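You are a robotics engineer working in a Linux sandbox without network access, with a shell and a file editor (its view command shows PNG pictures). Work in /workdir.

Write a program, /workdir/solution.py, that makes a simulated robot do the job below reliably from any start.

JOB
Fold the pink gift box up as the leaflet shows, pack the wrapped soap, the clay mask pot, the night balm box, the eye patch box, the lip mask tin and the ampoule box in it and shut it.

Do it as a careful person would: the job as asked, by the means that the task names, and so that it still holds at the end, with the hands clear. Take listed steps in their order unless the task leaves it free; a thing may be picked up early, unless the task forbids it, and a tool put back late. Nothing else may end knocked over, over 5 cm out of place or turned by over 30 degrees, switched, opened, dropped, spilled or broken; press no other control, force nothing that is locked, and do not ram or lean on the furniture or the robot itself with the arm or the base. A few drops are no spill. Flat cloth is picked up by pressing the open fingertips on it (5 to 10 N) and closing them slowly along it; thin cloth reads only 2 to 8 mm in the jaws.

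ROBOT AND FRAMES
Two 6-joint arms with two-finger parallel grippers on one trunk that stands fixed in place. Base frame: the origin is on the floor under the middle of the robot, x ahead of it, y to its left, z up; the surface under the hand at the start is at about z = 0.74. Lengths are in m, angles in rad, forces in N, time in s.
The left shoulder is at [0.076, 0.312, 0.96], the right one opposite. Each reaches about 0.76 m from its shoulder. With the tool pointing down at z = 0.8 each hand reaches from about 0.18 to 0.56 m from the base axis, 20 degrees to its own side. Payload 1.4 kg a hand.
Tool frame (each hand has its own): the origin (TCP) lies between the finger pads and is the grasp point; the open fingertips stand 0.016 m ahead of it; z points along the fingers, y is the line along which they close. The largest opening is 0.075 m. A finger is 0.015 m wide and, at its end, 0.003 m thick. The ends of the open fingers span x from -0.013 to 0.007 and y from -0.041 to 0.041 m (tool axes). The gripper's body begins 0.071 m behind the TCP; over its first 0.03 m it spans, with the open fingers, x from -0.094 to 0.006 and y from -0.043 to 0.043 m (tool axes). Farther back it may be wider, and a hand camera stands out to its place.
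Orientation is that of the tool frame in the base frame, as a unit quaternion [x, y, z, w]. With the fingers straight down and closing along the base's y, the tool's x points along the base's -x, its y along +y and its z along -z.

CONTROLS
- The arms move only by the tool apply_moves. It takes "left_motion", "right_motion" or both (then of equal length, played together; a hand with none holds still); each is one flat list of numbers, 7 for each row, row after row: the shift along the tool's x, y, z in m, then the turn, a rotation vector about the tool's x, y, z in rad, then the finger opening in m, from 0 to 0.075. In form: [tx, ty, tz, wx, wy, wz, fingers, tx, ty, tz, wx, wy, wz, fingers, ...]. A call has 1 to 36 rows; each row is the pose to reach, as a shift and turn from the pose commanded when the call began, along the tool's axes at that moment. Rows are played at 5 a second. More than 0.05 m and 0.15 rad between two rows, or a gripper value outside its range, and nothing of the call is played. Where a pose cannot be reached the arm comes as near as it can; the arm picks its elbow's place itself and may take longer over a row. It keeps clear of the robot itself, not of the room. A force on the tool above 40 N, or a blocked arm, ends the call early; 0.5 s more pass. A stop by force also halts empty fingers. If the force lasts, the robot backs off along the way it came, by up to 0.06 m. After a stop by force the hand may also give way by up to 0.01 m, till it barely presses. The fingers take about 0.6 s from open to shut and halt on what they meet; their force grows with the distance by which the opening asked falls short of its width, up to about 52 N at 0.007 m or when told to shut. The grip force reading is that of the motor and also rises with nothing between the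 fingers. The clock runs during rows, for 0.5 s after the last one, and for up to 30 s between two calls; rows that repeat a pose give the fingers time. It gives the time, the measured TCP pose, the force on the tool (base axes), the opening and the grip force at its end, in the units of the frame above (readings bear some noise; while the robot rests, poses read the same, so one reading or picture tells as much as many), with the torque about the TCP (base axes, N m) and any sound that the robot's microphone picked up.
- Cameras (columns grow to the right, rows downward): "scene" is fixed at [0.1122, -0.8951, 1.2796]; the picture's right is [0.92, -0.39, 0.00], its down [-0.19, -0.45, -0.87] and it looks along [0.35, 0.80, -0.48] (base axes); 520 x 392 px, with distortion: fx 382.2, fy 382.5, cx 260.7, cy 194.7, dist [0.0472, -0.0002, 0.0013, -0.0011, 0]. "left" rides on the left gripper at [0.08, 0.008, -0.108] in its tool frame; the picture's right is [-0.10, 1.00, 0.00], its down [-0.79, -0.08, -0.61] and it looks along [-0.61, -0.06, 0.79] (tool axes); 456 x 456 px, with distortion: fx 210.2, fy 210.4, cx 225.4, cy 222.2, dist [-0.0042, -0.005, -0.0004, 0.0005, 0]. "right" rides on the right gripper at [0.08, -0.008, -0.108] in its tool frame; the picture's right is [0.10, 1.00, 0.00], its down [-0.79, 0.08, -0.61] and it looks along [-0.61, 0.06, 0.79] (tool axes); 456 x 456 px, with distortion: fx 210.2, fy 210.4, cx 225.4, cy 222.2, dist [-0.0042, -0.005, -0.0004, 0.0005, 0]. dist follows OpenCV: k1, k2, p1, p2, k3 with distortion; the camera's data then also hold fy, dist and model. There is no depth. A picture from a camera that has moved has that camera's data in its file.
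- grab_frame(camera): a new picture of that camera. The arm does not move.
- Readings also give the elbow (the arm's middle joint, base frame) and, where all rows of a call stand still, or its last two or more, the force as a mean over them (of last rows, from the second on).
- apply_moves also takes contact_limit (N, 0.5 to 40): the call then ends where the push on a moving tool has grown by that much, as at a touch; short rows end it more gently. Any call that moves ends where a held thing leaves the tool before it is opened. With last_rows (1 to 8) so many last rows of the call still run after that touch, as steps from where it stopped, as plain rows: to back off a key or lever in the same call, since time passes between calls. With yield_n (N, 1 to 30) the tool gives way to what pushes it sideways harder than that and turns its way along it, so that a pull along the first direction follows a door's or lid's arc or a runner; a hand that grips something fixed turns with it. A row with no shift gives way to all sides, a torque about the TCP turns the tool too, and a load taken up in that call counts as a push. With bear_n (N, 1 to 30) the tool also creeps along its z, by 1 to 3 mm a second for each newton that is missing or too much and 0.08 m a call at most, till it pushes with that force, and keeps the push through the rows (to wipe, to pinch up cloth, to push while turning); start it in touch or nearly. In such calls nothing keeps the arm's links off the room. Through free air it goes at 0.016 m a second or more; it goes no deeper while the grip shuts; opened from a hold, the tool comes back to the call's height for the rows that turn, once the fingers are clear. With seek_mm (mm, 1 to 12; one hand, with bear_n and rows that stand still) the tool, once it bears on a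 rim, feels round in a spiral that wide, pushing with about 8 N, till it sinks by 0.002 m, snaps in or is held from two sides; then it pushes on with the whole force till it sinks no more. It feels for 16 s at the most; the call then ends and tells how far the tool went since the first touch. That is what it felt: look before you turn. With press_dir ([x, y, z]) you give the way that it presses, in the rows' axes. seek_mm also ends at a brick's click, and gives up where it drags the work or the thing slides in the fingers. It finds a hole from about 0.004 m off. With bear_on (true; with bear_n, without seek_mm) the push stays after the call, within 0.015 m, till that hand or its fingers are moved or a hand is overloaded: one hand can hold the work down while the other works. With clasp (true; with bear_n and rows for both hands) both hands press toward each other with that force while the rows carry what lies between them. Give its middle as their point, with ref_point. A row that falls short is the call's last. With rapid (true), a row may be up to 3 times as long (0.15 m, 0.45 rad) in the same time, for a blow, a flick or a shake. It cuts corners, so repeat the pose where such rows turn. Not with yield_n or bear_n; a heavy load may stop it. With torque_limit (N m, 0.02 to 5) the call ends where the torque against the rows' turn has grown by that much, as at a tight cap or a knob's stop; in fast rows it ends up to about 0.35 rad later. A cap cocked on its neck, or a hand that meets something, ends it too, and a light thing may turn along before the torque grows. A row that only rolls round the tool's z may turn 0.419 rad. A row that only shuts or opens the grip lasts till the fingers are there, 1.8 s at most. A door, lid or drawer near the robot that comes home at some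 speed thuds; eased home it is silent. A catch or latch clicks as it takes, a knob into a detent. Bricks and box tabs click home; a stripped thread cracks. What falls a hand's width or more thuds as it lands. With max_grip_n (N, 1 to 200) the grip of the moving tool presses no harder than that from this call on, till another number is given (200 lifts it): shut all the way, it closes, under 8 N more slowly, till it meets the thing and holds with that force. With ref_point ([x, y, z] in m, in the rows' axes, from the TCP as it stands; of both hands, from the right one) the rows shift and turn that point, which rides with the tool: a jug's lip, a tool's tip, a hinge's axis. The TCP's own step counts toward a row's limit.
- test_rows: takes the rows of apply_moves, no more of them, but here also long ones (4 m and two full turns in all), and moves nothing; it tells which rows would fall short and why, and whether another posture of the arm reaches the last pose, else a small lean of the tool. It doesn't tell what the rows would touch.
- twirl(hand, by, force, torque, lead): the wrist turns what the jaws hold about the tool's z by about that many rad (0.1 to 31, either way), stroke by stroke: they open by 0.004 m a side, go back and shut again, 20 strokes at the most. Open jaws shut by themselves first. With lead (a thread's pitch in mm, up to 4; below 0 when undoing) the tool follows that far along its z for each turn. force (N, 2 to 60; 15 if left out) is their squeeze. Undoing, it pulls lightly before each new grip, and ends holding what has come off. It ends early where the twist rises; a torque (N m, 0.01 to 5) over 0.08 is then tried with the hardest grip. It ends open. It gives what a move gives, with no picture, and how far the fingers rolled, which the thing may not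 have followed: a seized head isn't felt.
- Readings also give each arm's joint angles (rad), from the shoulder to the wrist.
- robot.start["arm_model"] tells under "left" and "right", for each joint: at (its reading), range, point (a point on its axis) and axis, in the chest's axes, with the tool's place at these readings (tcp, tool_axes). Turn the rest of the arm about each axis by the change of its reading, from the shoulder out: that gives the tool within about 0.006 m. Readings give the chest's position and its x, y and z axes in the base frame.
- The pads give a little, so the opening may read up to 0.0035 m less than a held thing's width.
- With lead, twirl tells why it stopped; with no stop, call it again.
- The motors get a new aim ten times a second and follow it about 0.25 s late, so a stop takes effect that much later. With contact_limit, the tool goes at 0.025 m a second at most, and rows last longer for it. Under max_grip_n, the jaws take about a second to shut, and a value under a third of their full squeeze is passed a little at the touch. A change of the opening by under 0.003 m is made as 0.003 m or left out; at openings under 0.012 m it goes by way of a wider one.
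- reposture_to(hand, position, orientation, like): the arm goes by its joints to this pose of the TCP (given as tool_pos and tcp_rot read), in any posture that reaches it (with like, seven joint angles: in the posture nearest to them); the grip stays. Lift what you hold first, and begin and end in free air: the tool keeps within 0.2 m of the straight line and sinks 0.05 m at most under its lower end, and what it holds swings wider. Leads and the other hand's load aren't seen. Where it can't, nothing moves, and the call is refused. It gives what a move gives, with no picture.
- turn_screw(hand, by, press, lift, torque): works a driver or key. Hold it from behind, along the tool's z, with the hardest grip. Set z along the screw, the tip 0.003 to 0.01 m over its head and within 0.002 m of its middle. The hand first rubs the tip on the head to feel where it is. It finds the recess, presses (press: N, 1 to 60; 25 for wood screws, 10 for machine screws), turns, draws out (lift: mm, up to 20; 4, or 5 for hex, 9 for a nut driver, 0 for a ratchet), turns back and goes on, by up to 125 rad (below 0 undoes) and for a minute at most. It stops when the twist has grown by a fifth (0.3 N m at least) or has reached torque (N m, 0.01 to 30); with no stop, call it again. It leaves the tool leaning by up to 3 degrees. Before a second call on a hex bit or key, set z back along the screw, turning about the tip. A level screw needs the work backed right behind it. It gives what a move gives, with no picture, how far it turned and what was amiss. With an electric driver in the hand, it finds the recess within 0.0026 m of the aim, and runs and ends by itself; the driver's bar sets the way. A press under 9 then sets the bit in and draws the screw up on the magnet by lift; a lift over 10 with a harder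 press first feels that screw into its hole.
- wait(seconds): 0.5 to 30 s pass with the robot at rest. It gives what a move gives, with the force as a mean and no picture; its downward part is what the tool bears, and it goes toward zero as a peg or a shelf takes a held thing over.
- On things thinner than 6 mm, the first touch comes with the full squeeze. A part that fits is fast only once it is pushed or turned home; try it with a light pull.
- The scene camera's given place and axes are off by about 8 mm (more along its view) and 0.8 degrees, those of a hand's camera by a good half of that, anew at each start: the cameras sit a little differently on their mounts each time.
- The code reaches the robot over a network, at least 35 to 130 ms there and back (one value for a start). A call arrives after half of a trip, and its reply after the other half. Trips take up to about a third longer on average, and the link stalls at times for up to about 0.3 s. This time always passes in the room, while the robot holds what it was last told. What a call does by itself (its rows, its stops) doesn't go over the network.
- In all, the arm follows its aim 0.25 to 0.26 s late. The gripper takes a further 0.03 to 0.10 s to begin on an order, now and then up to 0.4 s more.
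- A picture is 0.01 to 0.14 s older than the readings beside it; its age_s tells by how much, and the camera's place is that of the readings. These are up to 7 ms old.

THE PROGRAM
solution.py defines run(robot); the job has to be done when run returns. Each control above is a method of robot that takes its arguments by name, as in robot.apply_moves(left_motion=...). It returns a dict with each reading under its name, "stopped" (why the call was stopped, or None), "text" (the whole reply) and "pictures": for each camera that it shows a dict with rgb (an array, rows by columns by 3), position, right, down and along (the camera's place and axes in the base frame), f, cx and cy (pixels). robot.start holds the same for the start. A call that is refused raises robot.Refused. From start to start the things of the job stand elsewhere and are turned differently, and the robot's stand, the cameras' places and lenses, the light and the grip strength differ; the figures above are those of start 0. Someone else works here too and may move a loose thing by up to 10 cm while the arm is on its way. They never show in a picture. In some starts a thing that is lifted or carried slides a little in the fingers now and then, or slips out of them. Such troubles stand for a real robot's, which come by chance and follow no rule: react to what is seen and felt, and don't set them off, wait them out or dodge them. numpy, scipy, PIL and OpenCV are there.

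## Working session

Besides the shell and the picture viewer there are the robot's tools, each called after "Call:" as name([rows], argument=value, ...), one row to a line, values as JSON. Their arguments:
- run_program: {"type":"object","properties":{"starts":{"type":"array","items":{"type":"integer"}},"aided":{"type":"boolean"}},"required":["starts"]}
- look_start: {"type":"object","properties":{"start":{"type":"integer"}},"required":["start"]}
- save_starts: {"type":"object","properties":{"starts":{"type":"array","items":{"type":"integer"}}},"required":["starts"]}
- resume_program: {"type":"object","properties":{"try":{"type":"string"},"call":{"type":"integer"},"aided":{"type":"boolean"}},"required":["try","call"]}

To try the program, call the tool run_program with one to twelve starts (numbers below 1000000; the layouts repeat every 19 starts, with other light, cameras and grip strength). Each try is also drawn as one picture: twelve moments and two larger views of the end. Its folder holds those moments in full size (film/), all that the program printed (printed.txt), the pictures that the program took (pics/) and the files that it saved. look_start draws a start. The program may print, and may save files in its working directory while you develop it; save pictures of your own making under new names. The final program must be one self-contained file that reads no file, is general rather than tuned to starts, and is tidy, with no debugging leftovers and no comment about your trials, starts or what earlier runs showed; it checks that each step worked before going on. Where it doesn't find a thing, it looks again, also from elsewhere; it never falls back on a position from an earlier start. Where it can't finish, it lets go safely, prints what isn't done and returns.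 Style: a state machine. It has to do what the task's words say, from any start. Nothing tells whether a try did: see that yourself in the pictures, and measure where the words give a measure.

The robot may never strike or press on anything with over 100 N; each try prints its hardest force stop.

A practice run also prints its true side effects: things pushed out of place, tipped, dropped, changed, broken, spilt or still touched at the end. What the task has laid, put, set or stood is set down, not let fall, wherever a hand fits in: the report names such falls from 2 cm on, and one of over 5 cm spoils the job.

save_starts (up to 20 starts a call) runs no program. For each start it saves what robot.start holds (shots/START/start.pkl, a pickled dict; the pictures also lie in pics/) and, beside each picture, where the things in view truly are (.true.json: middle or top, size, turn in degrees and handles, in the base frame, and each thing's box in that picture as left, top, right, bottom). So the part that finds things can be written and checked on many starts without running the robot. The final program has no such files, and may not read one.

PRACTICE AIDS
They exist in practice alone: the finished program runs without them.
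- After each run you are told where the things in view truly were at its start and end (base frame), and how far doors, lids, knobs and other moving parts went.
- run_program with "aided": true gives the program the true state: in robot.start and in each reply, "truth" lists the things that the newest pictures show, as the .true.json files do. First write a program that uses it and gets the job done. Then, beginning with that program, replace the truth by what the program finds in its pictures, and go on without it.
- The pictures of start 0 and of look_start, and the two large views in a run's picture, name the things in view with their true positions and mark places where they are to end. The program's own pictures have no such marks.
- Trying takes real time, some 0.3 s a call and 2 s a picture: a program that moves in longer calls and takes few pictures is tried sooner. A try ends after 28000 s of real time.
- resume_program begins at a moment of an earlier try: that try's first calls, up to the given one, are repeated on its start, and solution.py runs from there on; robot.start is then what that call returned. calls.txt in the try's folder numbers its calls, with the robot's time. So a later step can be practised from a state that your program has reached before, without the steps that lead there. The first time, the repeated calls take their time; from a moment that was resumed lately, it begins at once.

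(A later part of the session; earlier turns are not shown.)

```bash
cd /workdir; cat dev/p9_pack.py
```

```text
# ---------------------------------------------------------------- packing

PINCH = np.array([-0.001, 0.0, 0.009])  # where the pads hold a thing, tool frame
CARRY = 0.075                           # height at which things are carried
FLOOR = TABLE + 0.0025                  # things stand about that high, on table, card or tray
INSIDE = np.array([0.087, 0.065])       # half of the floor that the lid's wings and flap leave free
FRONT = 0.056                           # things are aimed no nearer to where the flap comes down
WOODS = (0.12, -0.33), (0.27, -0.43)    # tints of the table and the tray
CARDS = (0.38, 0.03), (0.48, 0.06)      # of the card, in the light and in the shade
GREY = (-0.06, -0.09)
GOODS = (("lip mask tin", (42, 42, 18), (0.95, 0.08), (0, 31)),     # size, tint, place in the box
         ("eye patch box", (56, 44, 20), (-0.32, 0.45), (55, -31)),
         ("clay mask pot", (46, 46, 22), GREY, (-56, 32)),
         ("wrapped soap", (60, 42, 22), (0.21, -1.05), (-55, -32)),
         ("night balm box", (46, 46, 22), (0.28, 0.45), (56, 31)),
         ("ampoule box", (60, 34, 18), (-0.45, -0.45), (0, -32)))


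class Item:
    """A thing to pack. Its poses are those of the middle of its bottom."""

    def __init__(self, rig, name, size, tint, slot):
        self.rig, self.name, self.size, self.tint = rig, name, np.array(size) / 1000, tint
        self.slot, self.is_round = np.array(slot) / 1000, name.endswith(("tin", "pot"))
        self.period = 15 if self.is_round else 90 if size[0] == size[1] else 180    # of its looks
        self.spot = self.seat = None        # where it was last seen: outside, or in the box
        self.first = None                   # where it was first seen
        self.lost, self.packed, self.misses = True, False, 0
        self.relayed = set()                # the kinds of grip that it has been laid over for
        corners = np.array([[1, 1, 0], [-1, 1, 0], [-1, -1, 0], [1, -1, 0]])
        ring = ([heading(a) for a in range(0, 360, 12)] if self.is_round
                else np.linspace(corners, np.roll(corners, 1, 0), 10).reshape(-1, 3))
        self.rim = (np.array(ring) / 2 + UP) * self.size
        self.skin = np.vstack([self.rim, self.rim * [1, 1, 0]])

    @property
    def place(self):
        return self.spot if self.seat is None else self.rig.place @ self.seat

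    @place.setter
    def place(self, T):
        seat = inverse(self.rig.place) @ T
        self.spot, self.seat = (None, seat) if (np.abs(seat[:2, 3]) < INSIDE).all() else (T, None)
        self.lost, self.first = False, T if self.first is None else self.first

    def votes(self, view):
        """For each pixel, from 1 where it has this thing's tint to -1 where it has another. Grey
        may be the gloss on any of them, and card is expected only about the box."""
        def off(*tints):
            return np.min([np.hypot(*np.moveaxis(view.tint - np.float32(tint), -1, 0))
                           for tint in tints], 0)
        rival = off(*WOODS, *[tint for _, _, tint, _ in GOODS if tint not in (self.tint, GREY)])
        bare = copy.copy(view)
        bare.free = np.full(rival.shape, not self.lost, np.uint8)
        for polygon in np.split(self.rig.box.corners(), CORNER_SPLITS):
            bare.hide(polygon, 12)
        rival = np.where(bare.free, rival, np.minimum(rival, off(*CARDS)))
        return np.clip((rival - off(self.tint)) / 0.12 + 0.3, -1, 1) * view.free

    def patch(self, view, votes):
        """The point of the table where a patch of its tint and of about its size is."""
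        flat = view.read(votes + 1, view.project(GRID + self.size[2] * UP)) - 1
        _, labels, stats, _ = cv2.connectedComponentsWithStats(opened(flat > 0.2, 2))
        flat[stats[labels, cv2.CC_STAT_AREA] > 5 * self.size[0] * self.size[1] / CELL ** 2] = -1
        score, room = 2 * cv2.blur(flat, (7, 7)) - cv2.blur(flat, (17, 17)), self.rig.room
        score -= 9 * ((room.inside < 0.015) | (room.leaflet < 0.04 * self.is_round))
        if not self.lost:
            score -= 10 * np.maximum(np.linalg.norm(GRID - self.place[:3, 3], axis=-1) - 0.11, 0)
        return GRID[np.unravel_index(np.argmax(score), score.shape)]

    def sight(self, view):
        """Where a picture shows it, or None. Its outline holds all of its tint, and its top has
        that tint more surely than its sides, which may be dark."""
        votes = self.votes(view)
        tinted, other, first = np.maximum(votes, 0), np.minimum(votes, 0), self.patch(view, votes)
        sides = 0.15 if self.is_round else 0.33
        whole, top = tinted + sides * other, (1 - 2 * sides) * other

        def outline(state, points):
            pixels = view.project(carry(places(*state), points + FLOOR * UP))
            return cv2.convexHull(np.int32(8 * np.clip(pixels, -200, 700)))

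        def within(state, points, image):
            mask = cv2.fillConvexPoly(np.zeros(image.shape, np.uint8), outline(state, points), 1,
                                      shift=3)
            return cv2.mean(image, mask)[0] * cv2.countNonZero(mask)

        def merit(state):
            return within(state, self.skin, whole) + within(state, self.rim, top)

        def climb(state, steps, moves):
            for step in steps:
                for _ in range(8):
                    state, before = max(state + step * np.vstack([0 * state, moves, -moves]),
                                        key=merit), state
                    if (state == before).all():
                        break
            return state
        moves = np.diag([1, 1, 30 * (not self.is_round)])
        yaw = 0.0 if self.lost else math.atan2(*self.place[1::-1, 0])
        turns = sorted(np.radians(np.arange(-72, 91, 18)), key=abs)[:self.period // 18 or 1]
        state = max((climb(np.r_[first[:2], yaw + by], (0.005, 0.002), moves[:2]) for by in turns),
                    key=merit)
        state = climb(state, (0.002, 0.001, 0.0005), moves)
        shown = within(state, self.rim, view.free)
        ring, foreign = (np.diff([within(state, self.skin * [grown, grown, 1], image)
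                                  for grown in (1.15, 1.7)])[0] for image in (view.free, -other))
        if (shown > 0.65 * cv2.contourArea(outline(state, self.rim)) / 64 + 10
                and merit(state) > 0.45 * shown and foreign > 0.8 * max(ring, 0.8 * shown)):
            return places(*state) @ pose(p=FLOOR * UP)
        return None

    def notice(self, view, sought):
        """Keep where a hand's picture shows it, from near by and from above; tell if it does.
        A lost thing is taken for seen only about a point where things are sought."""
        T = None if self.lost and sought is None else self.sight(view)
        if T is None:
            return False
        way = view.pose[:3, 3] - T[:3, 3]
        if unit(way)[2] < 0.47 or (np.linalg.norm(T[:3, 3] - sought) > 0.17 if self.lost
                                   else np.linalg.norm(way) > 0.32):
            return False
        if not self.packed or apart(T, self.place)[0] < 0.03:
            self.place = T
        return True

    def grips(self):
        """The ways to take it from above; far off, the hand leans and takes its near end. Grips
        of one kind hold it alike."""
        found = []
        for degrees in range(0, 360, min(self.period, 90)):
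            for pitch, near in ((0, 0), (10, 0), (20, 0), (30, 0), (37, 0), (40, 0.01), (43, 0.014)):
                if not (near and self.is_round):
                    width = self.size[int(degrees % 180 == 0)]
                    T = tool_at(near * heading(degrees) + (0.013 + 0.0001 * pitch) * UP,
                                upright(degrees, pitch), PINCH)
                    over = shifted(T, (CARRY - 0.005) * UP + 0.0005 * pitch * heading(degrees))
                    cost = (0.05 * pitch + 0.15 * max(pitch - 20, 0) * (1 + self.is_round)
                            + 50 * (width - self.size[1]))
                    found += [Way(arm, [T, over], cost, width=width,
                                  kind=(arm, pitch, degrees % self.period))
                              for arm in self.rig.arms.values()]
        return found

    def best_seat(self, points):
        """Where it is to stand in the box: near its own place, clear of the walls and of some
        points of other things, or else on top of them."""
        half = self.size[1::-1] / 2
        u, v = np.meshgrid(np.arange(-0.07, 0.071, 0.002), np.arange(-0.046, FRONT - half[1], 0.002))
        middles = np.c_[u.ravel(), v.ravel()]
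        off = np.abs(points[:, :2] - middles[:, None])
        gaps = np.linalg.norm(off, axis=-1) - half[0] if self.is_round else (off - half).max(-1)
        gap = np.minimum(gaps.min(1, initial=1), (INSIDE - half - np.abs(middles)).min(1) + 0.003)
        cost = np.linalg.norm(middles - self.slot, axis=1) + 3 * np.maximum(0.007 - gap, 0)
        best = np.argmin(cost + (gap < 0.002))
        return pose(turn(UP, math.pi / 2), [*middles[best], FLOOR] if gap[best] >= 0.002
                    else [*self.slot, FLOOR + 0.022])


def crowding(grip, T, points, play):
    """What speaks against a grip on a thing at some place, with points of other things round it."""
    poses = [blend(*(T @ grip.poses), t) for t in (0.0, 0.25, 0.5, 1.0)]
    near = [touches(poses, min(grip.width + play, OPEN), points, margin)
            for margin in (0.0, 0.003, 0.006)]
    return np.inf if near[0] else 2.0 * near[1] + 1.0 * near[2]


class Packer:
    """Brings the goods into the box."""

    def __init__(self, rig):
        self.rig, self.items = rig, [Item(rig, *details) for details in GOODS]

    def behold(self, arm, item, sought=None):
        """Look at the things from where a hand is, and tell whether one of them is seen."""
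        view = self.rig.view(arm.hand)
        return {each: each.notice(view, sought) for each in self.items}[item]

    def search(self, item):
        """Look for a thing where it was, where the scene camera shows it and the other lost
        ones, and all round."""
        rig = self.rig
        rig.withdraw()
        scene = rig.view("scene")
        guesses = {each: each.sight(scene) for each in self.items if each.lost}
        crowd = [T[:3, 3] for T in [*guesses.values(), *self.first_places] if T is not None]
        middle = np.median(crowd or [rig.place[:3, 3]], 0)
        likely = [T[:3, 3] for T in (item.place, guesses[item]) if T is not None]
        likely.insert(len(likely) if self.first_places else 0, middle)
        table = GRID[::28, ::28][(rig.room.inside > 0.03)[::28, ::28]]
        table = table[np.argsort(np.linalg.norm(table - middle, axis=1))]
        for point in [*likely, *table[table[:, 0] < 0.72][:10]]:
            arm = rig.left if point[1] > -0.15 else rig.right
            point = np.r_[point[:2] + rig.dice.normal(0, 0.01, 2), TABLE]
            rig.face(arm, point, arm.goal)
            if self.behold(arm, item, point):
                return
        raise Trouble(f"the {item.name} isn't in sight")

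    @property
    def first_places(self):
        return [each.first for each in self.items if each.first is not None]

    def rims(self, item):
        """Points of the box and of all things but one."""
        return np.vstack([self.rig.box.rims()] + [carry(each.place, each.skin) for each in self.items
                                                  if each is not item and not each.lost])

    def plan(self, item):
        """A grip to take a thing with, and one to put it in the box at the origin, with the box
        standing within its reach. It gives None where there is no such pair."""
        rig, grips, rims, takes = self.rig, item.grips(), self.rims(item), {}
        for grip in grips:
            if grip.reached(item.place[None], 0.0)[0]:
                takes[grip] = (grip.price(item.place) + crowding(grip, item.place, rims, 0.016)
                               + 2 * (not grip.reached(item.place[None], 0.008)[0])
                               + rig.dice.uniform(0, 1.5 * item.misses))
        takes = {grip: takes[grip] for grip in sorted(takes, key=takes.get) if takes[grip] < np.inf}
        if not takes:
            return None
        least, spots = min(takes.values()), self.spots(rims)
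        leaves = np.array([grip.reached(spots, 0.008) for grip in takes])
        spots, leaves = spots[leaves.any(0)], leaves[:, leaves.any(0)]
        direct = {grip.kind: takes[grip] - least for grip in reversed(takes)}
        costs = {}
        for grip in grips:
            firsts = itertools.compress(takes.values(), leaves[:, grip.reached(spots, 0.012)].any(1))
            costs[grip.kind] = min(costs.get(grip.kind, np.inf), 6 + next(firsts, np.inf) - least)
        rims = carry(inverse(rig.place), rims)
        seat = item.best_seat(rims[(np.abs(rims[:, :2]) < INSIDE).all(1) & (rims[:, 2] < FLOOR + 0.025)])
        puts = [Way(grip.arm, seat @ grip.poses, kind=grip.kind, width=grip.width, seat=seat,
                    cost=grip.cost + crowding(grip, seat, rims, 0.004) + rig.dice.uniform(0, item.misses)
                    + (costs | direct)[grip.kind]) for grip in grips]
        before = rig.place
        while True:
            team = rig.station([put for put in puts if put.cost < np.inf
                                and (put.kind in direct or put.kind not in item.relayed)])
            if not team or apart(before, rig.place)[0] > 0:
                return None
            kind = team[0].kind
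            if kind in direct:
                return next(grip for grip in takes if grip.kind == kind), team[0]
            item.relayed.add(kind)
            if relay := self.layover(item, takes, spots, [grip for grip in grips if grip.kind == kind]):
                return relay

    def spots(self, rims):
        """Poses for laying a thing over: on the table, or where another one has been taken from."""
        firsts = np.array(self.first_places)[:, :3, 3]
        table = self.rig.room.spots()
        table = table[(cdist(table, firsts).min(1) > 0.12) & (cdist(table, rims[::3]).min(1) > 0.07)]
        free = np.vstack([table, firsts[cdist(firsts, rims).min(1) > 0.045]])
        T = places(free[:, :1], free[:, 1:2], np.radians(np.arange(0, 360, 20)))
        T[..., 2, 3] = free[:, 2:]
        return T.reshape(-1, 4, 4)

    def layover(self, item, takes, spots, laters):
        """A grip, and the nearest of some spots where it can leave a thing for one of some others."""
        rims = self.rims(item)
        spots = spots[np.argsort(np.linalg.norm(spots[:, :3, 3] - item.place[:3, 3], axis=1))]
        able = np.array([later.reached(spots, 0.012) for later in laters]).T
        for grip in takes:
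            for k in np.flatnonzero(grip.reached(spots, 0.008) & able.any(1))[:200]:
                T = spots[k]
                if crowding(grip, T, rims, 0.026) == 0 and any(
                        crowding(later, T, rims, 0.02) < 2 for later in itertools.compress(laters, able[k])):
                    return grip, Way(grip.arm, T @ grip.poses, width=grip.width, seat=None, spot=T)
        return None

    def take(self, item, grip):
        """Lift a thing, after looking at it from over it and from close by. It gives the hand's
        poses there, or None if the thing has to be approached anew."""
        arm, opening, seen = grip.arm, min(grip.width + 0.022, OPEN), False
        self.rig.reach(arm, item.place @ grip.poses[1], opening)
        for height in (0.4, 0.0):
            before = item.place
            seen |= self.behold(arm, item)
            shift, angle = apart(before, item.place)
            if shift > 0.025 or angle > 0.35 or not (seen or height):
                item.lost, item.misses = not seen, item.misses + 1
                return arm.move(before @ grip.poses[1])
            T, over = item.place @ grip.poses
            arm.move(blend(T, over, height), step=0.012 + 0.03 * height, hold=1)
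            arm.settle(0.0015 if height else 0.004)
        arm.move(width=0, hold=2, max_grip_n=10)
        if abs(arm.get("gripper_width") - grip.width + 0.001) > 0.005:
            item.misses += 1
            arm.move(width=opening, hold=2, max_grip_n=200)
            return arm.move(over)
        arm.laden = True
        arm.move(blend(T, over, 0.3), over, step=0.02)
        return T, over

    @staticmethod
    def set_down(arm, T, over, width):
        arm.move(blend(T, over, 0.4), step=0.025, hold=1)
        arm.settle()
        arm.move(T, step=0.012, hold=1)
        if arm.tool()[2, 3] > T[2, 3] + 0.012:
            raise Trouble("something is in the way of setting down")
        arm.laden, held = False, arm.get("gripper_width")
        for play in (0.006, 0.012):
            arm.move(width=max(width - 0.001, held) + play, hold=2, max_grip_n=200)
            if arm.get("gripper_width") > held + 0.004:
                break
        arm.move(blend(T, over, 0.3), over, step=0.02)

    def deliver(self, item, put):
        rig, arm = self.rig, put.arm
        rig.reach(arm, put.poses[1] if put.seat is None else rig.place @ put.poses[1], 0.0)
        if put.seat is None:
            self.set_down(arm, *put.poses, put.width)
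            item.place = put.spot
        else:
            rig.glance(arm)
            self.set_down(arm, *rig.place @ put.poses, put.width)
            item.place, item.packed = rig.place @ put.seat, True
        self.behold(arm, item)

    def fetch(self, item, grip, put):
        """Carry a thing; if that fails, it is put back."""
        rig, arm, origin = self.rig, grip.arm, None
        try:
            origin = self.take(item, grip)
            if origin:
                self.deliver(item, put)
        except Trouble as trouble:
            item.misses += 1
            if origin and arm.laden and not isinstance(trouble, Slip):
                rig.reach(arm, origin[1], 0.0)
                self.set_down(arm, *origin, grip.width)
            item.lost = not item.packed
            raise

    def step(self):
        """Do the next thing; it tells when all is packed."""
        waiting = [item for item in self.items if not item.packed]
        for item in sorted(waiting, key=lambda item: (not item.lost, item.seat is None, item.misses // 3)):
            if item.lost:
                return self.search(item)
            before = self.rig.place
            plan = self.plan(item)
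            if plan:
                return self.fetch(item, *plan)
            if apart(before, self.rig.place)[0] > 0:
                return False
            if item.seat is not None:
                item.packed = True
                return False
        for item in waiting:
            item.lost, item.misses, item.relayed = True, item.misses + 1, set()
        if waiting:
            raise Trouble(f"the {waiting[0].name} can't be brought to the box")
        return True
```

```bash
cd /workdir; cat dev/p6_rig.py
```

```text
# ---------------------------------------------------------------- looking and making room

SPOTS = (("lid", -0.2), ("floor", -0.04), ("floor", 0.04), ("front", 0.1), ("inner", 0.165))
TIPS = ((0, 0), (18, 0), (34, 0), (-20, 0), (0, 18), (0, -18), (0, 34), (0, -34), (25, 25), (25, -25))
GAZE = np.array([0.024, 0.0, 0.156])    # middle of what a hand's camera sees best, tool frame


def heading(degrees):
    return np.array([math.cos(math.radians(degrees)), math.sin(math.radians(degrees)), 0.0])


def upright(degrees, tip_forward=0.0, tip_aside=0.0):
    """Fingers down with the camera side towards a heading, or tipped away from the camera,
    or to its side."""
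    return axes(-UP, heading(degrees)) @ rot_exp(np.radians([tip_aside, -tip_forward, 0.0]))


def places(x, y, yaw):
    """Motions on the table, as an array of poses."""
    x, y, yaw = np.broadcast_arrays(x, y, yaw)
    T = np.tile(np.eye(4), x.shape + (1, 1))
    T[..., 0, 0], T[..., 0, 1], T[..., 0, 3] = np.cos(yaw), -np.sin(yaw), x
    T[..., 1, 0], T[..., 1, 1], T[..., 1, 3] = np.sin(yaw), np.cos(yaw), y
    return T


class Way:
    """A way of doing a step: the arm, its farthest poses for the box at the origin, what speaks
    against it, and whatever else the step needs."""
    elbow = 0.0                         # how far the elbow has to be bent at the first pose
    point = None                        # where it presses the box on the table
    own = beside = slice(None)          # the poses of its own and of the other arm that meet

    def __init__(self, arm, poses, cost=0.0, **details):
        self.arm, self.poses, self.cost = arm, np.array(poses), cost
        self.__dict__.update(details)

    def reached(self, T, spare):
        """For each of some places of the box, whether the arm reaches all of the poses."""
        good = self.arm.kin.solve(T @ self.poses[0])[:, 2] > self.elbow + 8 * spare
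        if self.point is not None:
            good &= self.arm.rig.room.bears(T, [self.point], 0.02 + self.width / 2)
        for target in self.poses:
            good[good] = self.arm.reaches(T[good] @ target, spare)
        return good

    def price(self, T):
        return self.cost + 0.3 * self.arm.effort(T @ self.poses[0])


class Rig:
    """The robot with its newest reading, and what it knows of the box and the table."""

    def __init__(self, robot):
        self.robot, self.reading, self.heard = robot, dict(robot.start), ""
        self.estimate, self.room = Estimate(), None
        self.unseen = None                  # the arm and the stroke whose outcome isn't seen yet
        self.tries, self.dice = collections.Counter(), np.random.default_rng(0)
        self.arms = {hand: Arm(self, hand) for hand in HANDS}
        self.left, self.right = self.arms.values()

    def call(self, name, **arguments):
        reply = getattr(self.robot, name)(**arguments)
        self.reading, self.heard = self.reading | reply, self.heard + (reply.get("heard") or "")
        return reply

    def picture(self, camera):
        return self.call("grab_frame", camera=camera)["pictures"][camera]

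    @property
    def box(self):
        return self.estimate.box

    @property
    def place(self):
        """Motion from the box at the origin to where it stands."""
        return places(*self.estimate.mean[:3])

    @property
    def model(self):
        """The box as it is folded now, at the origin."""
        return self.box.moved(0, 0, 0)

    def view(self, camera):
        picture = self.picture(camera)
        view = View(picture) if camera == "scene" else self.arms[camera].view(picture)
        view.correct(view.gain @ self.estimate.mean[ERRORS[camera]])
        for hand in set(HANDS) - {camera}:
            self.arms[hand].hide(view)
        return view

    def face(self, arm, point, avoid=None):
        """Bring a hand's camera over a point, or as near to that as it gets."""
        inward = unit((arm.kin.base - point) * [1, 1, 0])
        ways = [(degrees, tip, back) for degrees in range(0, 360, 15) for tip in (0, 15, 30)
                for back in (0, 0.05, 0.1, 0.15, -0.05)]
        poses = np.array([tool_at(point + back * inward, upright(degrees, tip), GAZE)
                          for degrees, tip, back in ways])
        cost = arm.effort(poses) + [0.02 * tip + 20 * abs(back) for _, tip, back in ways]
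        if avoid is not None:
            cost += 5 * np.maximum(poses[:, :3, 0] @ avoid[:3, 0], 0)
        self.reach(arm, poses[np.argmin(cost + 100 * ~arm.reaches(poses))])

    def look(self, arm, at=(0.0, 0.0), groups=()):
        """Look at the box from over a point of it, and from elsewhere if that doesn't do."""
        self.estimate.loosen(0.01, *CREASES)
        if abs(arm.other.goal[1, 3] - self.box.y) < 0.3:
            self.park(arm.other)
        for attempt in range(4):
            self.face(arm, carry(self.box.frame(), [*at, 0.0]), arm.goal if attempt else None)
            views = [self.view(arm.hand), self.view("scene")]
            if attempt > 1:
                self.estimate.find(views[1])
            if self.estimate.update_widely(views, groups, 0.53 - 0.02 * attempt):
                return
            self.estimate.disturb(0.02)
        raise Trouble("the box isn't seen as expected")

    def glance(self, arm, groups=()):
        """From where a hand is about to work, make sure of where the box stands."""
        before = self.place
        self.estimate.disturb(0.004)
        seen = self.estimate.update([self.view(arm.hand), self.view("scene")], groups, 0.43)
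        shift, angle = apart(before, self.place)
        if not seen or shift > 0.02 or angle > 0.15:
            raise Trouble("the box isn't where it was")

    def review(self):
        """See what the last stroke has done."""
        if self.unseen:
            arm, stroke = self.unseen
            self.estimate.disturb(0.008)
            self.estimate.loosen(0.07, *[name for name in CREASES if any(
                self.estimate.angle(crease) > 5 for crease in lineage(name)[:-1])])
            self.look(arm, stroke.watched, stroke.outcomes)
            self.unseen = None

    def holds(self, spots=SPOTS, later=(), width=0.0):
        """The ways to press on the box with the fingertips, where it lies on the table, clear
        of its panels as they are now and as they will be folded later."""
        model, found = self.model, []
        rims, frames = np.vstack([model.folded(f).rims() for f in ({}, *later)]), model.frames()
        tips = [tip for tip in TIPS if not (width and tip[1])]
        for (name, v), u in itertools.product(spots, (0.0, -0.05, 0.05)):
            if carry(frames[name], [u, v, 0.0])[2] > TABLE + 0.006:
                continue
            point = np.array([u, v, TABLE + CARD])
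            for degrees, tip in itertools.product(range(0, 360, 20), tips):
                T = tool_at(point, upright(degrees, *tip))
                if not touches([shifted(T, k * UP) for k in (0, 0.02, 0.04)], width, rims, 0.009):
                    asked = shifted(T, -0.04 * T[:3, 2] * [1, 1, 0])    # as the wrist gives way
                    found += [Way(arm, [T, shifted(T, 0.08 * UP), asked], point=point, width=width,
                                  cost=0.06 * math.hypot(*tip) + 10 * abs(u), own=slice(0, 3, 2))
                              for arm in self.arms.values()]
        return found

    def team(self, ways, helps, T, spare, limit):
        """For a place of the box, the best of some ways of doing a step and the best of each group
        of ways for the other hand to help, if less than a limit speaks against the whole."""
        best, helpers = None, {}
        for way in sorted(ways, key=lambda way: way.cost):
            price, team, other = way.price(T), [way], way.arm.other
            for n, group in enumerate(helps):
                if price >= limit:
                    break
                if (other, n) not in helpers:
                    poses = T @ np.array([each.poses for each in group])
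                    good = (np.array([each.arm is other for each in group])
                            & (self.room.at(self.room.inside, poses[:, 0, :3, 3]) > 0.025 + spare))
                    good[good] = other.reaches(poses[good], spare).all(1)
                    helpers[other, n] = ([*itertools.compress(group, good)],
                                         other.kin.balls(poses[good, group[0].own]))
                group, balls = helpers[other, n]
                if not group:
                    price = np.inf
                    break
                gaps = arms_apart(way.arm.kin.balls(T @ way.poses[group[0].beside]), balls)
                costs = np.where(gaps > 0.006 + spare / 2, 250 * np.maximum(0.03 - gaps, 0)
                                 + [each.cost for each in group], np.inf)
                price, team = price + costs.min(), team + [group[int(np.argmin(costs))]]
            if price < limit:
                limit, best = price, team
        return limit, best

    def choose(self, ways, helps, footing, goals, fares, spare, limit=np.inf):
        """Of some places of the box, in the order of what it costs to get there, the best one for
        a step: what speaks against it, the place, and the ways to work there."""
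        T, best = places(*goals.T), (limit, None, None)
        able = (np.array([way.reached(T, spare) for way in ways]) & self.room.bears(T, footing, spare)
                & (self.room.leeway(self.model, T) > 0.008 + spare))
        found = 0
        for k in np.flatnonzero(able.any(0))[:400]:
            if fares[k] + 2 > best[0] or found > 60:
                break
            price, team = self.team([*itertools.compress(ways, able[:, k])], helps, T[k], spare,
                                    best[0] - fares[k])
            best = (price + fares[k], goals[k], team) if team else best
            found += best[0] < np.inf
        return best

    def station(self, ways, helps=(), footing=(), unrest=0.0):
        """See to it that the box stands where one of some ways of doing a step is in reach,
        together with one way of each group of helps, and with the points of footing over the
        table; unrest speaks against its present place. It gives the best ways, or None."""
        for _ in range(5 if ways and all(helps) else 0):
            now = self.estimate.mean[:3].copy()
            price, _, team = min((self.choose(ways, helps, footing, now[None], [unrest + fare], spare)
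                                  for spare, fare in ((0.008, 0), (0.0, 3))), key=lambda best: best[0])
            for spare, step in ((0.016, 0.03), (0.008, 0.02), (0.003, 0.013)):
                shifts = np.array(np.meshgrid(*[step * scale * np.arange(-count, count + 1) for
                                                scale, count in ((1, 9), (1.5, 8), (8, 5))]))
                shifts = shifts.reshape(3, -1).T
                fares = 3 + 15 * np.linalg.norm(shifts * [1, 1, 0.2], axis=1)
                order = np.argsort(fares)[1:]
                order = order[fares[order] + 2 < price]
                order = order[self.room.passable(self.model, now, shifts[order])]
                goal = self.choose(ways, helps, footing, now + shifts[order], fares[order], spare,
                                   price)[1]
                if goal is not None:
                    break
            if goal is None:
                return team
            self.slide(goal)
            unrest = 0.0
        return None

    def fly(self, arm, T, width=OPEN, height=0.1):
        """Bring a hand to a pose in free air, as high as it takes to pass over the box."""
        rims = self.box.rims()
        for height in np.arange(height, 0.24, 0.04):
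            since, over = arm.lifted(arm.goal, height), arm.lifted(T, height)
            if not touches(arm.route(over, since)[1:-1] or [over], OPEN, rims, 0.015):
                break
        arm.rise(height)
        arm.travel(over, width)
        if over is not T:
            arm.move(T)

    def park(self, arm):
        """Bring a hand to where it waits, and the other one too if that is in its way."""
        if arm.free_to(arm.berth):
            self.fly(arm, arm.berth)
        else:
            self.withdraw()

    def withdraw(self):
        """Bring both hands to where they wait, from wherever they are."""
        for arm in [self.left, self.right] * 8:
            if apart(arm.goal, arm.berth)[0] > 0.001:
                with contextlib.suppress(Halt):
                    if carry(arm.goal, TIP)[2] > TABLE + 0.08 and arm.free_to(arm.berth):
                        self.fly(arm, arm.berth)
                        continue
                with contextlib.suppress(Halt):
                    arm.back_out()

    def clear_for(self, arm, poses):
        """Take the other hand out of the way of one that is to go to some poses."""
        over = [arm.lifted(T, 0.1) for T in (arm.goal, poses[0])]
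        if arm.gap(over + arm.route(poses[0]) + list(poses)) < 0.025:
            self.park(arm.other)

    def reach(self, arm, T, width=OPEN):
        """Bring a hand to a pose over the box."""
        self.clear_for(arm, [T])
        self.fly(arm, T, width, 0.07)

    def join(self, arm, T, width):
        """Bring a hand to a pose over the box, round the other one, which holds the box."""
        arm.rise(0.1)
        enough = min(0.015, arm.gap([T]) - 0.002, arm.gap([arm.goal]) - 0.002)
        away = unit((arm.kin.base - arm.other.kin.base) + (T - arm.other.goal)[:3, 3] * [3, 3, 0])
        shifts = [far * turn(UP, angle) @ away + up * UP for far in (0.06, 0.12, 0.18)
                  for up in (0.02, 0.08) for angle in (0.0, 0.8, -0.8)]
        detours = [[]] + [[shifted(T, way)] for way in shifts] + [
            [shifted(arm.goal, way), shifted(T, way)] for way in shifts] + [[arm.berth]]
        for stops in detours:
            legs = zip([*stops, T], [arm.goal, *stops])
            if all(arm.reaches(end) and arm.gap(arm.route(end, since)) > enough
                   for end, since in legs):
                break
        for stop in (*stops, T):
            arm.travel(stop, width)

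    def pin(self, hold, force=12.0):
        """Press the box on the table, or take it by a side."""
        arm, (T, over) = hold.arm, self.place @ hold.poses[:2]
        if hold.point is None:
            self.reach(arm, over, 0.04)
            arm.move(T, step=0.02, hold=1)
            arm.settle(0.003)
            arm.move(width=0, hold=2, max_grip_n=20)
        else:
            self.reach(arm, over, hold.width)
            arm.bear(T, carry(self.place, hold.point), force)
            if T[2, 2] < -0.99:
                arm.feel(TIP, TABLE + CARD)

    def unpin(self, hold):
        if hold.point is None:
            hold.arm.move(width=0.04, hold=1, max_grip_n=200)
        else:
            hold.arm.lift_off()
        over = shifted(hold.arm.goal, 0.065 * UP)
        if hold.arm.gap([over]) > 0.008:
            hold.arm.move(over)
        else:
            self.withdraw()

    def let_go(self):
        """After a mishap, open both hands a little and bring them back to where they wait."""
        for arm in self.arms.values():
            arm.goal, arm.trim, arm.laden = arm.tool(), np.zeros(3), False
            with contextlib.suppress(Halt):
                arm.move(width=min(arm.get("gripper_width") + 0.02, OPEN), hold=2, max_grip_n=200)
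        self.withdraw()

    def handles(self, later=()):
        """The ways to take the box by a side that stands, clear of its other panels as they are
        now and as they will be folded later."""
        model, found = self.model, []
        for name in ("near", "far"):
            angle = math.degrees(model.folds[name])
            own = [panel for panel in PANELS if name in lineage(panel)]
            rims = np.vstack([model.folded(folds).rims(*own) for folds in ({}, *later)])
            for side, pitch, along in itertools.product(
                    (1, -1) if angle > 70 else (), (0, 18, -18, 35, -35), (0.0, 0.025, -0.025)):
                crease = Crease(model, name, along)
                T = tool_at(crease.at(crease.length - 0.02, angle), crease.grip(angle, side, pitch))
                poses = [T, shifted(T, 0.07 * UP)]
                if (not touches(poses, 0.04, rims, 0.009)
                        and along * (T[:3, 0] @ crease.axis) > -0.001):
                    found += [Way(arm, poses, 0.03 * abs(pitch) + 10 * abs(along))
                              for arm in self.arms.values()]
        return found

    def slide(self, goal):
        """Move the box on the table, as far towards a goal as one hand gets."""
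        now = self.estimate.mean[:3].copy()
        stops = np.linspace(now, goal, int(np.linalg.norm((goal - now) * [1, 1, 0.2]) / 0.012) + 2)
        path, handles = places(*stops.T), self.handles()
        ways = handles or self.holds([("floor", 0.0), ("lid", -0.17)], width=OPEN)
        counts = [np.cumprod(way.reached(path, 0.0)).sum() for way in ways]
        count, way = max(zip(counts, ways), key=lambda item: (item[0], -item[1].price(path[0])),
                         default=(0, None))
        if count < 2:
            raise Trouble("the box is out of reach")
        self.clear_for(way.arm, path[[0, count // 2, count - 1]] @ way.poses[1])
        (self.haul if handles else self.drag)(way, path[:count])
        self.estimate.mean[:3] = stops[count - 1]
        self.estimate.disturb(0.015)
        self.look(way.arm)

    def haul(self, handle, path):
        """Move the box by a side."""
        self.pin(handle)
        handle.arm.move(*path @ shifted(handle.poses[0], 0.002 * UP), hold=1)
        handle.arm.settle(0.003)
        self.unpin(handle)

    def drag(self, hold, path):
        """Move the box with the open fingertips pressed on it."""
        arm, point, T = hold.arm, hold.point, hold.poses[0]
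        self.pin(hold, 13.0)
        for _ in range(3):              # tip the hand till both fingers bear, so that the box turns along
            lean = np.dot(arm.get("ft_torque"), arm.tool()[:3, 0])
            if abs(lean) < 0.3:
                break
            T = twisted(T, np.r_[0, 0, 0, 0.03 * np.sign(lean) * T[:3, 0]], point)
            arm.move(arm.pressing(path[0] @ T, carry(path[0], point), 13 * UP), hold=1)
            arm.keep(None, 13)
        way = carry(path[-1], point) - carry(path[0], point)
        friction = -4 * way / (np.linalg.norm(way) + 0.01)
        for part in np.array_split(path, len(path) // 8 + 1):
            arm.move(*[arm.pressing(P @ T, carry(P, point), 13 * UP + friction) for P in part])
            arm.keep(part[-1] @ T, 13)
        for _ in range(3):
            if apart(path[-1] @ T, arm.tool())[0] > 0.006:
                arm.move(hold=1)
                arm.keep(path[-1] @ T, 13)
        arm.lift_off()
```

```bash
cd /workdir; cat dev/p2_box.py; cat dev/p4_know.py
```

```text
# ---------------------------------------------------------------- the box

TABLE = 0.74
CARD = 0.0015                           # thickness of the card
MID = 0.00085                           # height of the creases over the table


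class Panel:
    """A flat part of the blank. Measures are in mm in the flat blank: u across the
    sides, v towards the front wall, from the middle of the floor."""

    def __init__(self, parent, hinge, out, outline):
        self.parent = parent
        self.hinge = np.array([*hinge, 0.0]) / 1000
        self.out = np.array([*out, 0.0])
        self.axis = np.cross(self.out, UP)
        corners = np.array([[u, v, 0.0] for u, v in outline]) / 1000
        sides = np.roll(corners, -1, 0) - corners
        if np.cross(sides[0], sides[1])[2] < 0:
            corners = corners[::-1]
            sides = np.roll(corners, -1, 0) - corners
        self.corners = corners
        self.normals = np.array([unit(np.cross(s, UP)) for s in sides])
        self.limits = (self.normals * corners).sum(1)
        self.length = float(((corners - self.hinge) @ self.out).max())
        rim = np.vstack([np.linspace(a, a + side, int(np.linalg.norm(side) / 0.005) + 2)
                         for a, side in zip(corners, sides)])
        self.rim = rim[(rim - self.hinge) @ self.out > 0.003] if parent else rim[:0]


def both_ways(half):
    return half + [(-u, v) for u, v in half[::-1]]


def blank_panels():
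    panels = {
        "floor": Panel(None, (0, 0), (1, 0), both_ways([(96, -74.5), (96, 74.5)])),
        "front": Panel("floor", (0, 74.5), (0, 1), both_ways([(95.5, 74.5), (95.5, 126.5)])),
        "top": Panel("front", (0, 126.5), (0, 1), both_ways([(95.5, 126.5), (95.5, 131.3)])),
        "inner": Panel("top", (0, 131.3), (0, 1), both_ways([(93, 131.3), (93, 182.7)])),
        "back": Panel("floor", (0, -74.5), (0, -1), both_ways([(95.5, -126.5), (95.5, -74.5)])),
        "lid": Panel("back", (0, -126.5), (0, -1), both_ways([(92.5, -268.5), (92.5, -126.5)])),
        "flap": Panel("lid", (0, -268.5), (0, -1), both_ways([(76.5, -313.5), (87.6, -268.5)])),
    }
    for name, s in (("near", -1), ("far", 1)):
        def mirror(outline):
            return [(s * u, v) for u, v in outline]
        panels[name] = Panel("floor", (s * 96, 0), (s, 0), mirror(
            [(96, -72.2), (148, -72.2), (148, 72.2), (96, 72.2)]))
        panels[name + " front ear"] = Panel(name, (s * 122, 72.2), (0, 1), mirror(
            [(97.6, 72.2), (146.8, 72.2), (146.8, 113), (135.7, 131.5), (97.6, 131.5)]))
        panels[name + " back ear"] = Panel(name, (s * 122, -72.2), (0, -1), mirror(
            [(97.6, -72.2), (146.8, -72.2), (146.8, -110.5), (135.7, -128.8), (97.6, -128.8)]))
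        panels[name + " wing"] = Panel("lid", (s * 92.5, -197), (s, 0), mirror(
            [(92.5, -129), (136.2, -179), (136.2, -245.5), (92.5, -263.5)]))
    return panels


PANELS = blank_panels()
CREASES = [name for name in PANELS if name != "floor"]


def lineage(name):
    return [name] + lineage(PANELS[name].parent) if name else []


CARRIES = {crease: np.array([crease in lineage(name) for name in PANELS]) for crease in CREASES}


class Box:
    """Where the box stands and how far each crease is folded (rad)."""

    def __init__(self, x, y, yaw, folds=None):
        self.x, self.y, self.yaw = x, y, yaw
        self.folds = dict.fromkeys(CREASES, 0.0) | (folds or {})

    def moved(self, x, y, yaw):
        return Box(x, y, yaw, self.folds)

    def turned(self, angle, point):
        """Turned about a point of its own."""
        way = turn(UP, self.yaw) @ (point - turn(UP, angle) @ point)
        return self.moved(self.x + way[0], self.y + way[1], self.yaw + angle)

    def folded(self, folds):
        return Box(self.x, self.y, self.yaw, self.folds | folds)

    def frame(self):
        return pose(turn(UP, self.yaw), [self.x, self.y, TABLE])

    def frames(self):
        """For each panel, the motion from the flat blank to where it is now."""
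        frames = {"floor": self.frame() @ pose(p=UP * MID)}
        for name in CREASES:
            panel = PANELS[name]
            R = turn(panel.axis, self.folds[name])
            frames[name] = frames[panel.parent] @ pose(R, panel.hinge - R @ panel.hinge)
        return frames

    def corners(self):
        return np.vstack([carry(T, PANELS[name].corners) for name, T in self.frames().items()])

    def rims(self, *without):
        """Points on the edges of the panels that stand off the table."""
        points = np.vstack([carry(T, PANELS[name].rim) for name, T in self.frames().items()
                            if name not in without])
        return points[points[:, 2] > TABLE + 0.008]


class Crease:
    """A crease of a box: a point of it, and the directions round it."""

    def __init__(self, box, name, along=0.0):
        panel = PANELS[name]
        T = box.frames()[panel.parent]
        self.point, self.length = carry(T, panel.hinge + along * panel.axis), panel.length
        self.out, self.up, self.axis = T[:3, :3] @ panel.out, T[:3, 2], T[:3, :3] @ panel.axis

    def way(self, degrees):
        """Direction of the panel when it is folded that far."""
        return self.out * math.cos(math.radians(degrees)) + self.up * math.sin(math.radians(degrees))

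    def at(self, radius, degrees):
        return self.point + radius * self.way(degrees)

    def grip(self, degrees, side, pitch=0.0):
        """Tool axes for taking the panel by its faces, over its edge."""
        return axes(-self.way(degrees), side * self.axis) @ turn([0, 1, 0], math.radians(pitch))


def first_hit(frames, origin, rays):
    """Number of the panel that each ray meets first, or -1."""
    nearest, hit = np.full(len(rays), np.inf), np.full(len(rays), -1)
    for k, (name, T) in enumerate(frames.items()):
        panel = PANELS[name]
        start, ways = carry(inverse(T), origin), rays @ T[:3, :3]
        depth = -start[2] / np.where(np.abs(ways[:, 2]) < 1e-9, 1e-9, ways[:, 2])
        inside = ((start + depth[:, None] * ways) @ panel.normals.T <= panel.limits).all(1)
        inside &= (depth > 0) & (depth < nearest)
        nearest[inside], hit[inside] = depth[inside], k
    return hit


# ---------------------------------------------------------------- what is known

SLOT = {name: k for k, name in enumerate(["x", "y", "yaw"] + CREASES)}
OWN = len(SLOT)
ERRORS = {"left": slice(OWN, OWN + 9), "right": slice(OWN + 9, OWN + 18),
          "scene": slice(OWN + 18, OWN + 24)}
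VIEW_DOUBT = np.repeat([0.0012, 0.005], 3)      # what is left of a camera's error in each picture


def choices(step=4.0, **ranges):
    """All the ways that creases may stand, from ranges in degrees."""
    found = [{}]
    for name, (low, high) in ranges.items():
        angles = np.radians(np.linspace(low, high, int((high - low) / step) + 2))
        found = [folds | {name.replace("_", " "): angle} for folds in found for angle in angles]
    return found


class Estimate:
    """The box's place and creases, each arm's errors (offsets of its joints and its base) and
    the error of the scene camera's pose, with their covariance."""

    def __init__(self):
        arm = np.diag(np.r_[np.radians([0.5, 0.4, 0.4, 3.0, 1.8, 1.8]), 0.004, 0.004, 0.004])
        arm[6, 3] = 0.25 * arm[3, 3]        # the wrist's offset is made up for at the base
        self.mean = np.zeros(OWN + 24)
        self.cov = block_diag(np.eye(3), 1e-5 * np.eye(OWN - 3), arm @ arm.T, arm @ arm.T,
                              np.diag(np.repeat([0.008, 0.014], 3) ** 2))

    @staticmethod
    def box_of(state):
        return Box(*state[:3], dict(zip(CREASES, state[3:OWN])))

    @property
    def box(self):
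        return self.box_of(self.mean)

    def angle(self, crease):
        return math.degrees(self.mean[SLOT[crease]])

    def doubt(self, name):
        return math.sqrt(self.cov[SLOT[name], SLOT[name]])

    def assume(self, name, value, doubt):
        k = SLOT[name]
        self.cov[k], self.cov[:, k] = 0, 0
        self.mean[k], self.cov[k, k] = value, doubt ** 2

    def loosen(self, doubt, *names):
        for name in names:
            self.cov[SLOT[name], SLOT[name]] += doubt ** 2

    def disturb(self, doubt):
        """The box may have moved by about that much."""
        self.loosen(doubt, "x", "y")
        self.loosen(5 * doubt, "yaw")

    def place(self, box, doubt):
        for name, value, scale in (("x", box.x, 1), ("y", box.y, 1), ("yaw", box.yaw, 5)):
            self.assume(name, value, scale * doubt)

    @staticmethod
    def arm_gain(J):
        """How an arm's errors move its tool."""
        return np.c_[J, np.eye(6)[:, :3]]

    def arm_error(self, hand, J):
        return self.arm_gain(J) @ self.mean[ERRORS[hand]]

    def learn(self, hand, slopes, miss, doubt):
        """Take in one measure that depends on an arm's errors."""
        row = np.zeros(len(self.mean))
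        row[ERRORS[hand]] = slopes
        spread = self.cov @ row
        gain = spread / (row @ spread + doubt ** 2)
        self.mean, self.cov = self.mean + gain * miss, self.cov - np.outer(gain, spread)

    def search(self, views, box, reach, groups=()):
        """Slide and turn the box, and try the creases' choices, till it covers the pink best."""
        def cover(box):
            return sum(view.cover(box) for view in views)
        for step in np.geomspace(max(reach / 2, 0.004), 0.002, 4):
            for group in groups if step > 0.003 else ():
                box = max((box.folded(folds) for folds in group), key=cover)
            best = cover(box)
            for _ in range(8):
                moves = [box.moved(box.x + dx, box.y + dy, box.yaw + 6 * da) for dx, dy, da
                         in step * np.vstack([np.eye(3), -np.eye(3)])]
                moves += [box.turned(side * 6 * step, [0, v, 0])
                          for side in (1, -1) for v in (0.12, -0.15)]
                scores = [cover(moved) for moved in moves]
                if max(scores) <= best:
                    break
                box, best = moves[int(np.argmax(scores))], max(scores)
        return box

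    def refine(self, views, state, reaches, without=()):
        """Fit everything to the edges in the pictures, from a first guess. It gives the state
        with each view's own error, and its information."""
        size = len(self.mean)
        prior = block_diag(np.linalg.inv(self.cov), *[np.diag(VIEW_DOUBT ** -2.0)] * len(views))
        centre = np.r_[self.mean, np.zeros(6 * len(views))]
        state = np.r_[state, centre[len(state):]]
        left_out = sum((CARRIES[name] for name in without), np.zeros(len(PANELS), int)) > 0
        gains = [np.zeros((6, len(state))) for _ in views]
        for k, (view, gain) in enumerate(zip(views, gains)):
            gain[:, ERRORS[view.camera]] = view.gain
            gain[:, size + 6 * k:size + 6 * k + 6] = np.eye(6)
        for reach in reaches:
            box, rows, misses, weights = self.box_of(state), [], [], []
            for view, gain in zip(views, gains):
                view.correct(gain @ state)
                seen = Edges(view, box)
                miss, sure = seen.match(reach)
                own, camera = seen.slopes(box, CREASES)
                row = camera @ gain
                row[:, :OWN] = own
                rows.append(row)
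                misses.append(miss)
                weights.append(0.5 * sure * ~left_out[seen.owner] * (~seen.line | (reach < 9)))
            step, information, _ = robust_step(
                np.vstack(rows), np.concatenate(misses), np.concatenate(weights),
                prior, state - centre, reach)
            state = state + step
        for view, gain in zip(views, gains):
            view.correct(gain @ state)
        return state, information

    def update(self, views, groups=(), least=0.52):
        """Take in new pictures; each group lists the ways that some creases may stand now. It tells
        whether they show at least a share of the box's edges, and only then keeps what they show."""
        for view in views:
            view.correct(view.gain @ self.mean[ERRORS[view.camera]])
        box = self.search(views, self.box, 2 * self.doubt("x"), groups)
        loose = [name for group in groups for name in group[0]]
        for name in loose:
            self.assume(name, box.folds[name], 0.15)
        unsure = any(np.diag(self.cov)[ERRORS[view.camera]][3] > 4e-4 for view in views)
        state = self.refine(views, np.r_[box.x, box.y, box.yaw, self.mean[3:]],
                            (24, 17, 12, 8, 5) if unsure else (10, 7, 5), loose)[0]
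        for group in groups:
            box = self.box_of(state)
            boxes = sorted((box.folded(folds) for folds in group),
                           key=lambda box: -sum(view.cover(box) for view in views))[:40]
            box = max(boxes, key=lambda box: sum(
                Edges(view, box).evidence() + view.cover(box) / 12 for view in views))
            for name in group[0]:
                state[SLOT[name]] = self.mean[SLOT[name]] = box.folds[name]
        state, information = self.refine(views, state, (5, 4, 3, 3))
        shown = np.concatenate([Edges(view, self.box_of(state)).shown() for view in views])
        self.agreement = shown.sum() / (len(shown) + 10)
        if self.agreement < least:
            return False
        size = len(self.mean)
        self.mean, self.cov = state[:size], np.linalg.inv(information)[:size, :size]
        return True

    def update_widely(self, views, groups, least):
        """As update; where the pictures agree only so-so, it also tries that the box has moved
        farther than was expected."""
        wide = copy.deepcopy(self)
        seen = self.update(views, groups, least)
        if self.agreement < 0.67:
            wide.disturb(0.02)
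            if wide.update(views, groups, least) and wide.agreement > self.agreement + 0.03:
                self.mean, self.cov, self.agreement, seen = wide.mean, wide.cov, wide.agreement, True
        return seen

    def find(self, view):
        """Look for the box anywhere on the table, in the scene picture."""
        view.correct(self.mean[ERRORS["scene"]])
        x, y = np.meshgrid(np.arange(0.1, 0.85, 0.005), np.arange(-0.8, 0.5, 0.005))
        pink = view.read(view.pink, view.project(np.stack([x, y, np.full(x.shape, TABLE)], -1)))
        blob = largest(cv2.erode((pink > 0.2).astype(np.uint8), np.ones((3, 3))))
        if not blob.any():
            return False
        middle = self.box.moved(0, 0, 0).corners().mean(0)
        boxes = []
        for yaw in np.radians(np.arange(-180, 180, 15)):
            off = turn(UP, yaw) @ middle
            boxes.append(self.box.moved(x[blob].mean() - off[0], y[blob].mean() - off[1], yaw))
        boxes = sorted(boxes, key=view.cover)[-8:]
        self.place(max((self.search([view], box, 0.05) for box in boxes), key=view.cover), 0.02)
        return True
```

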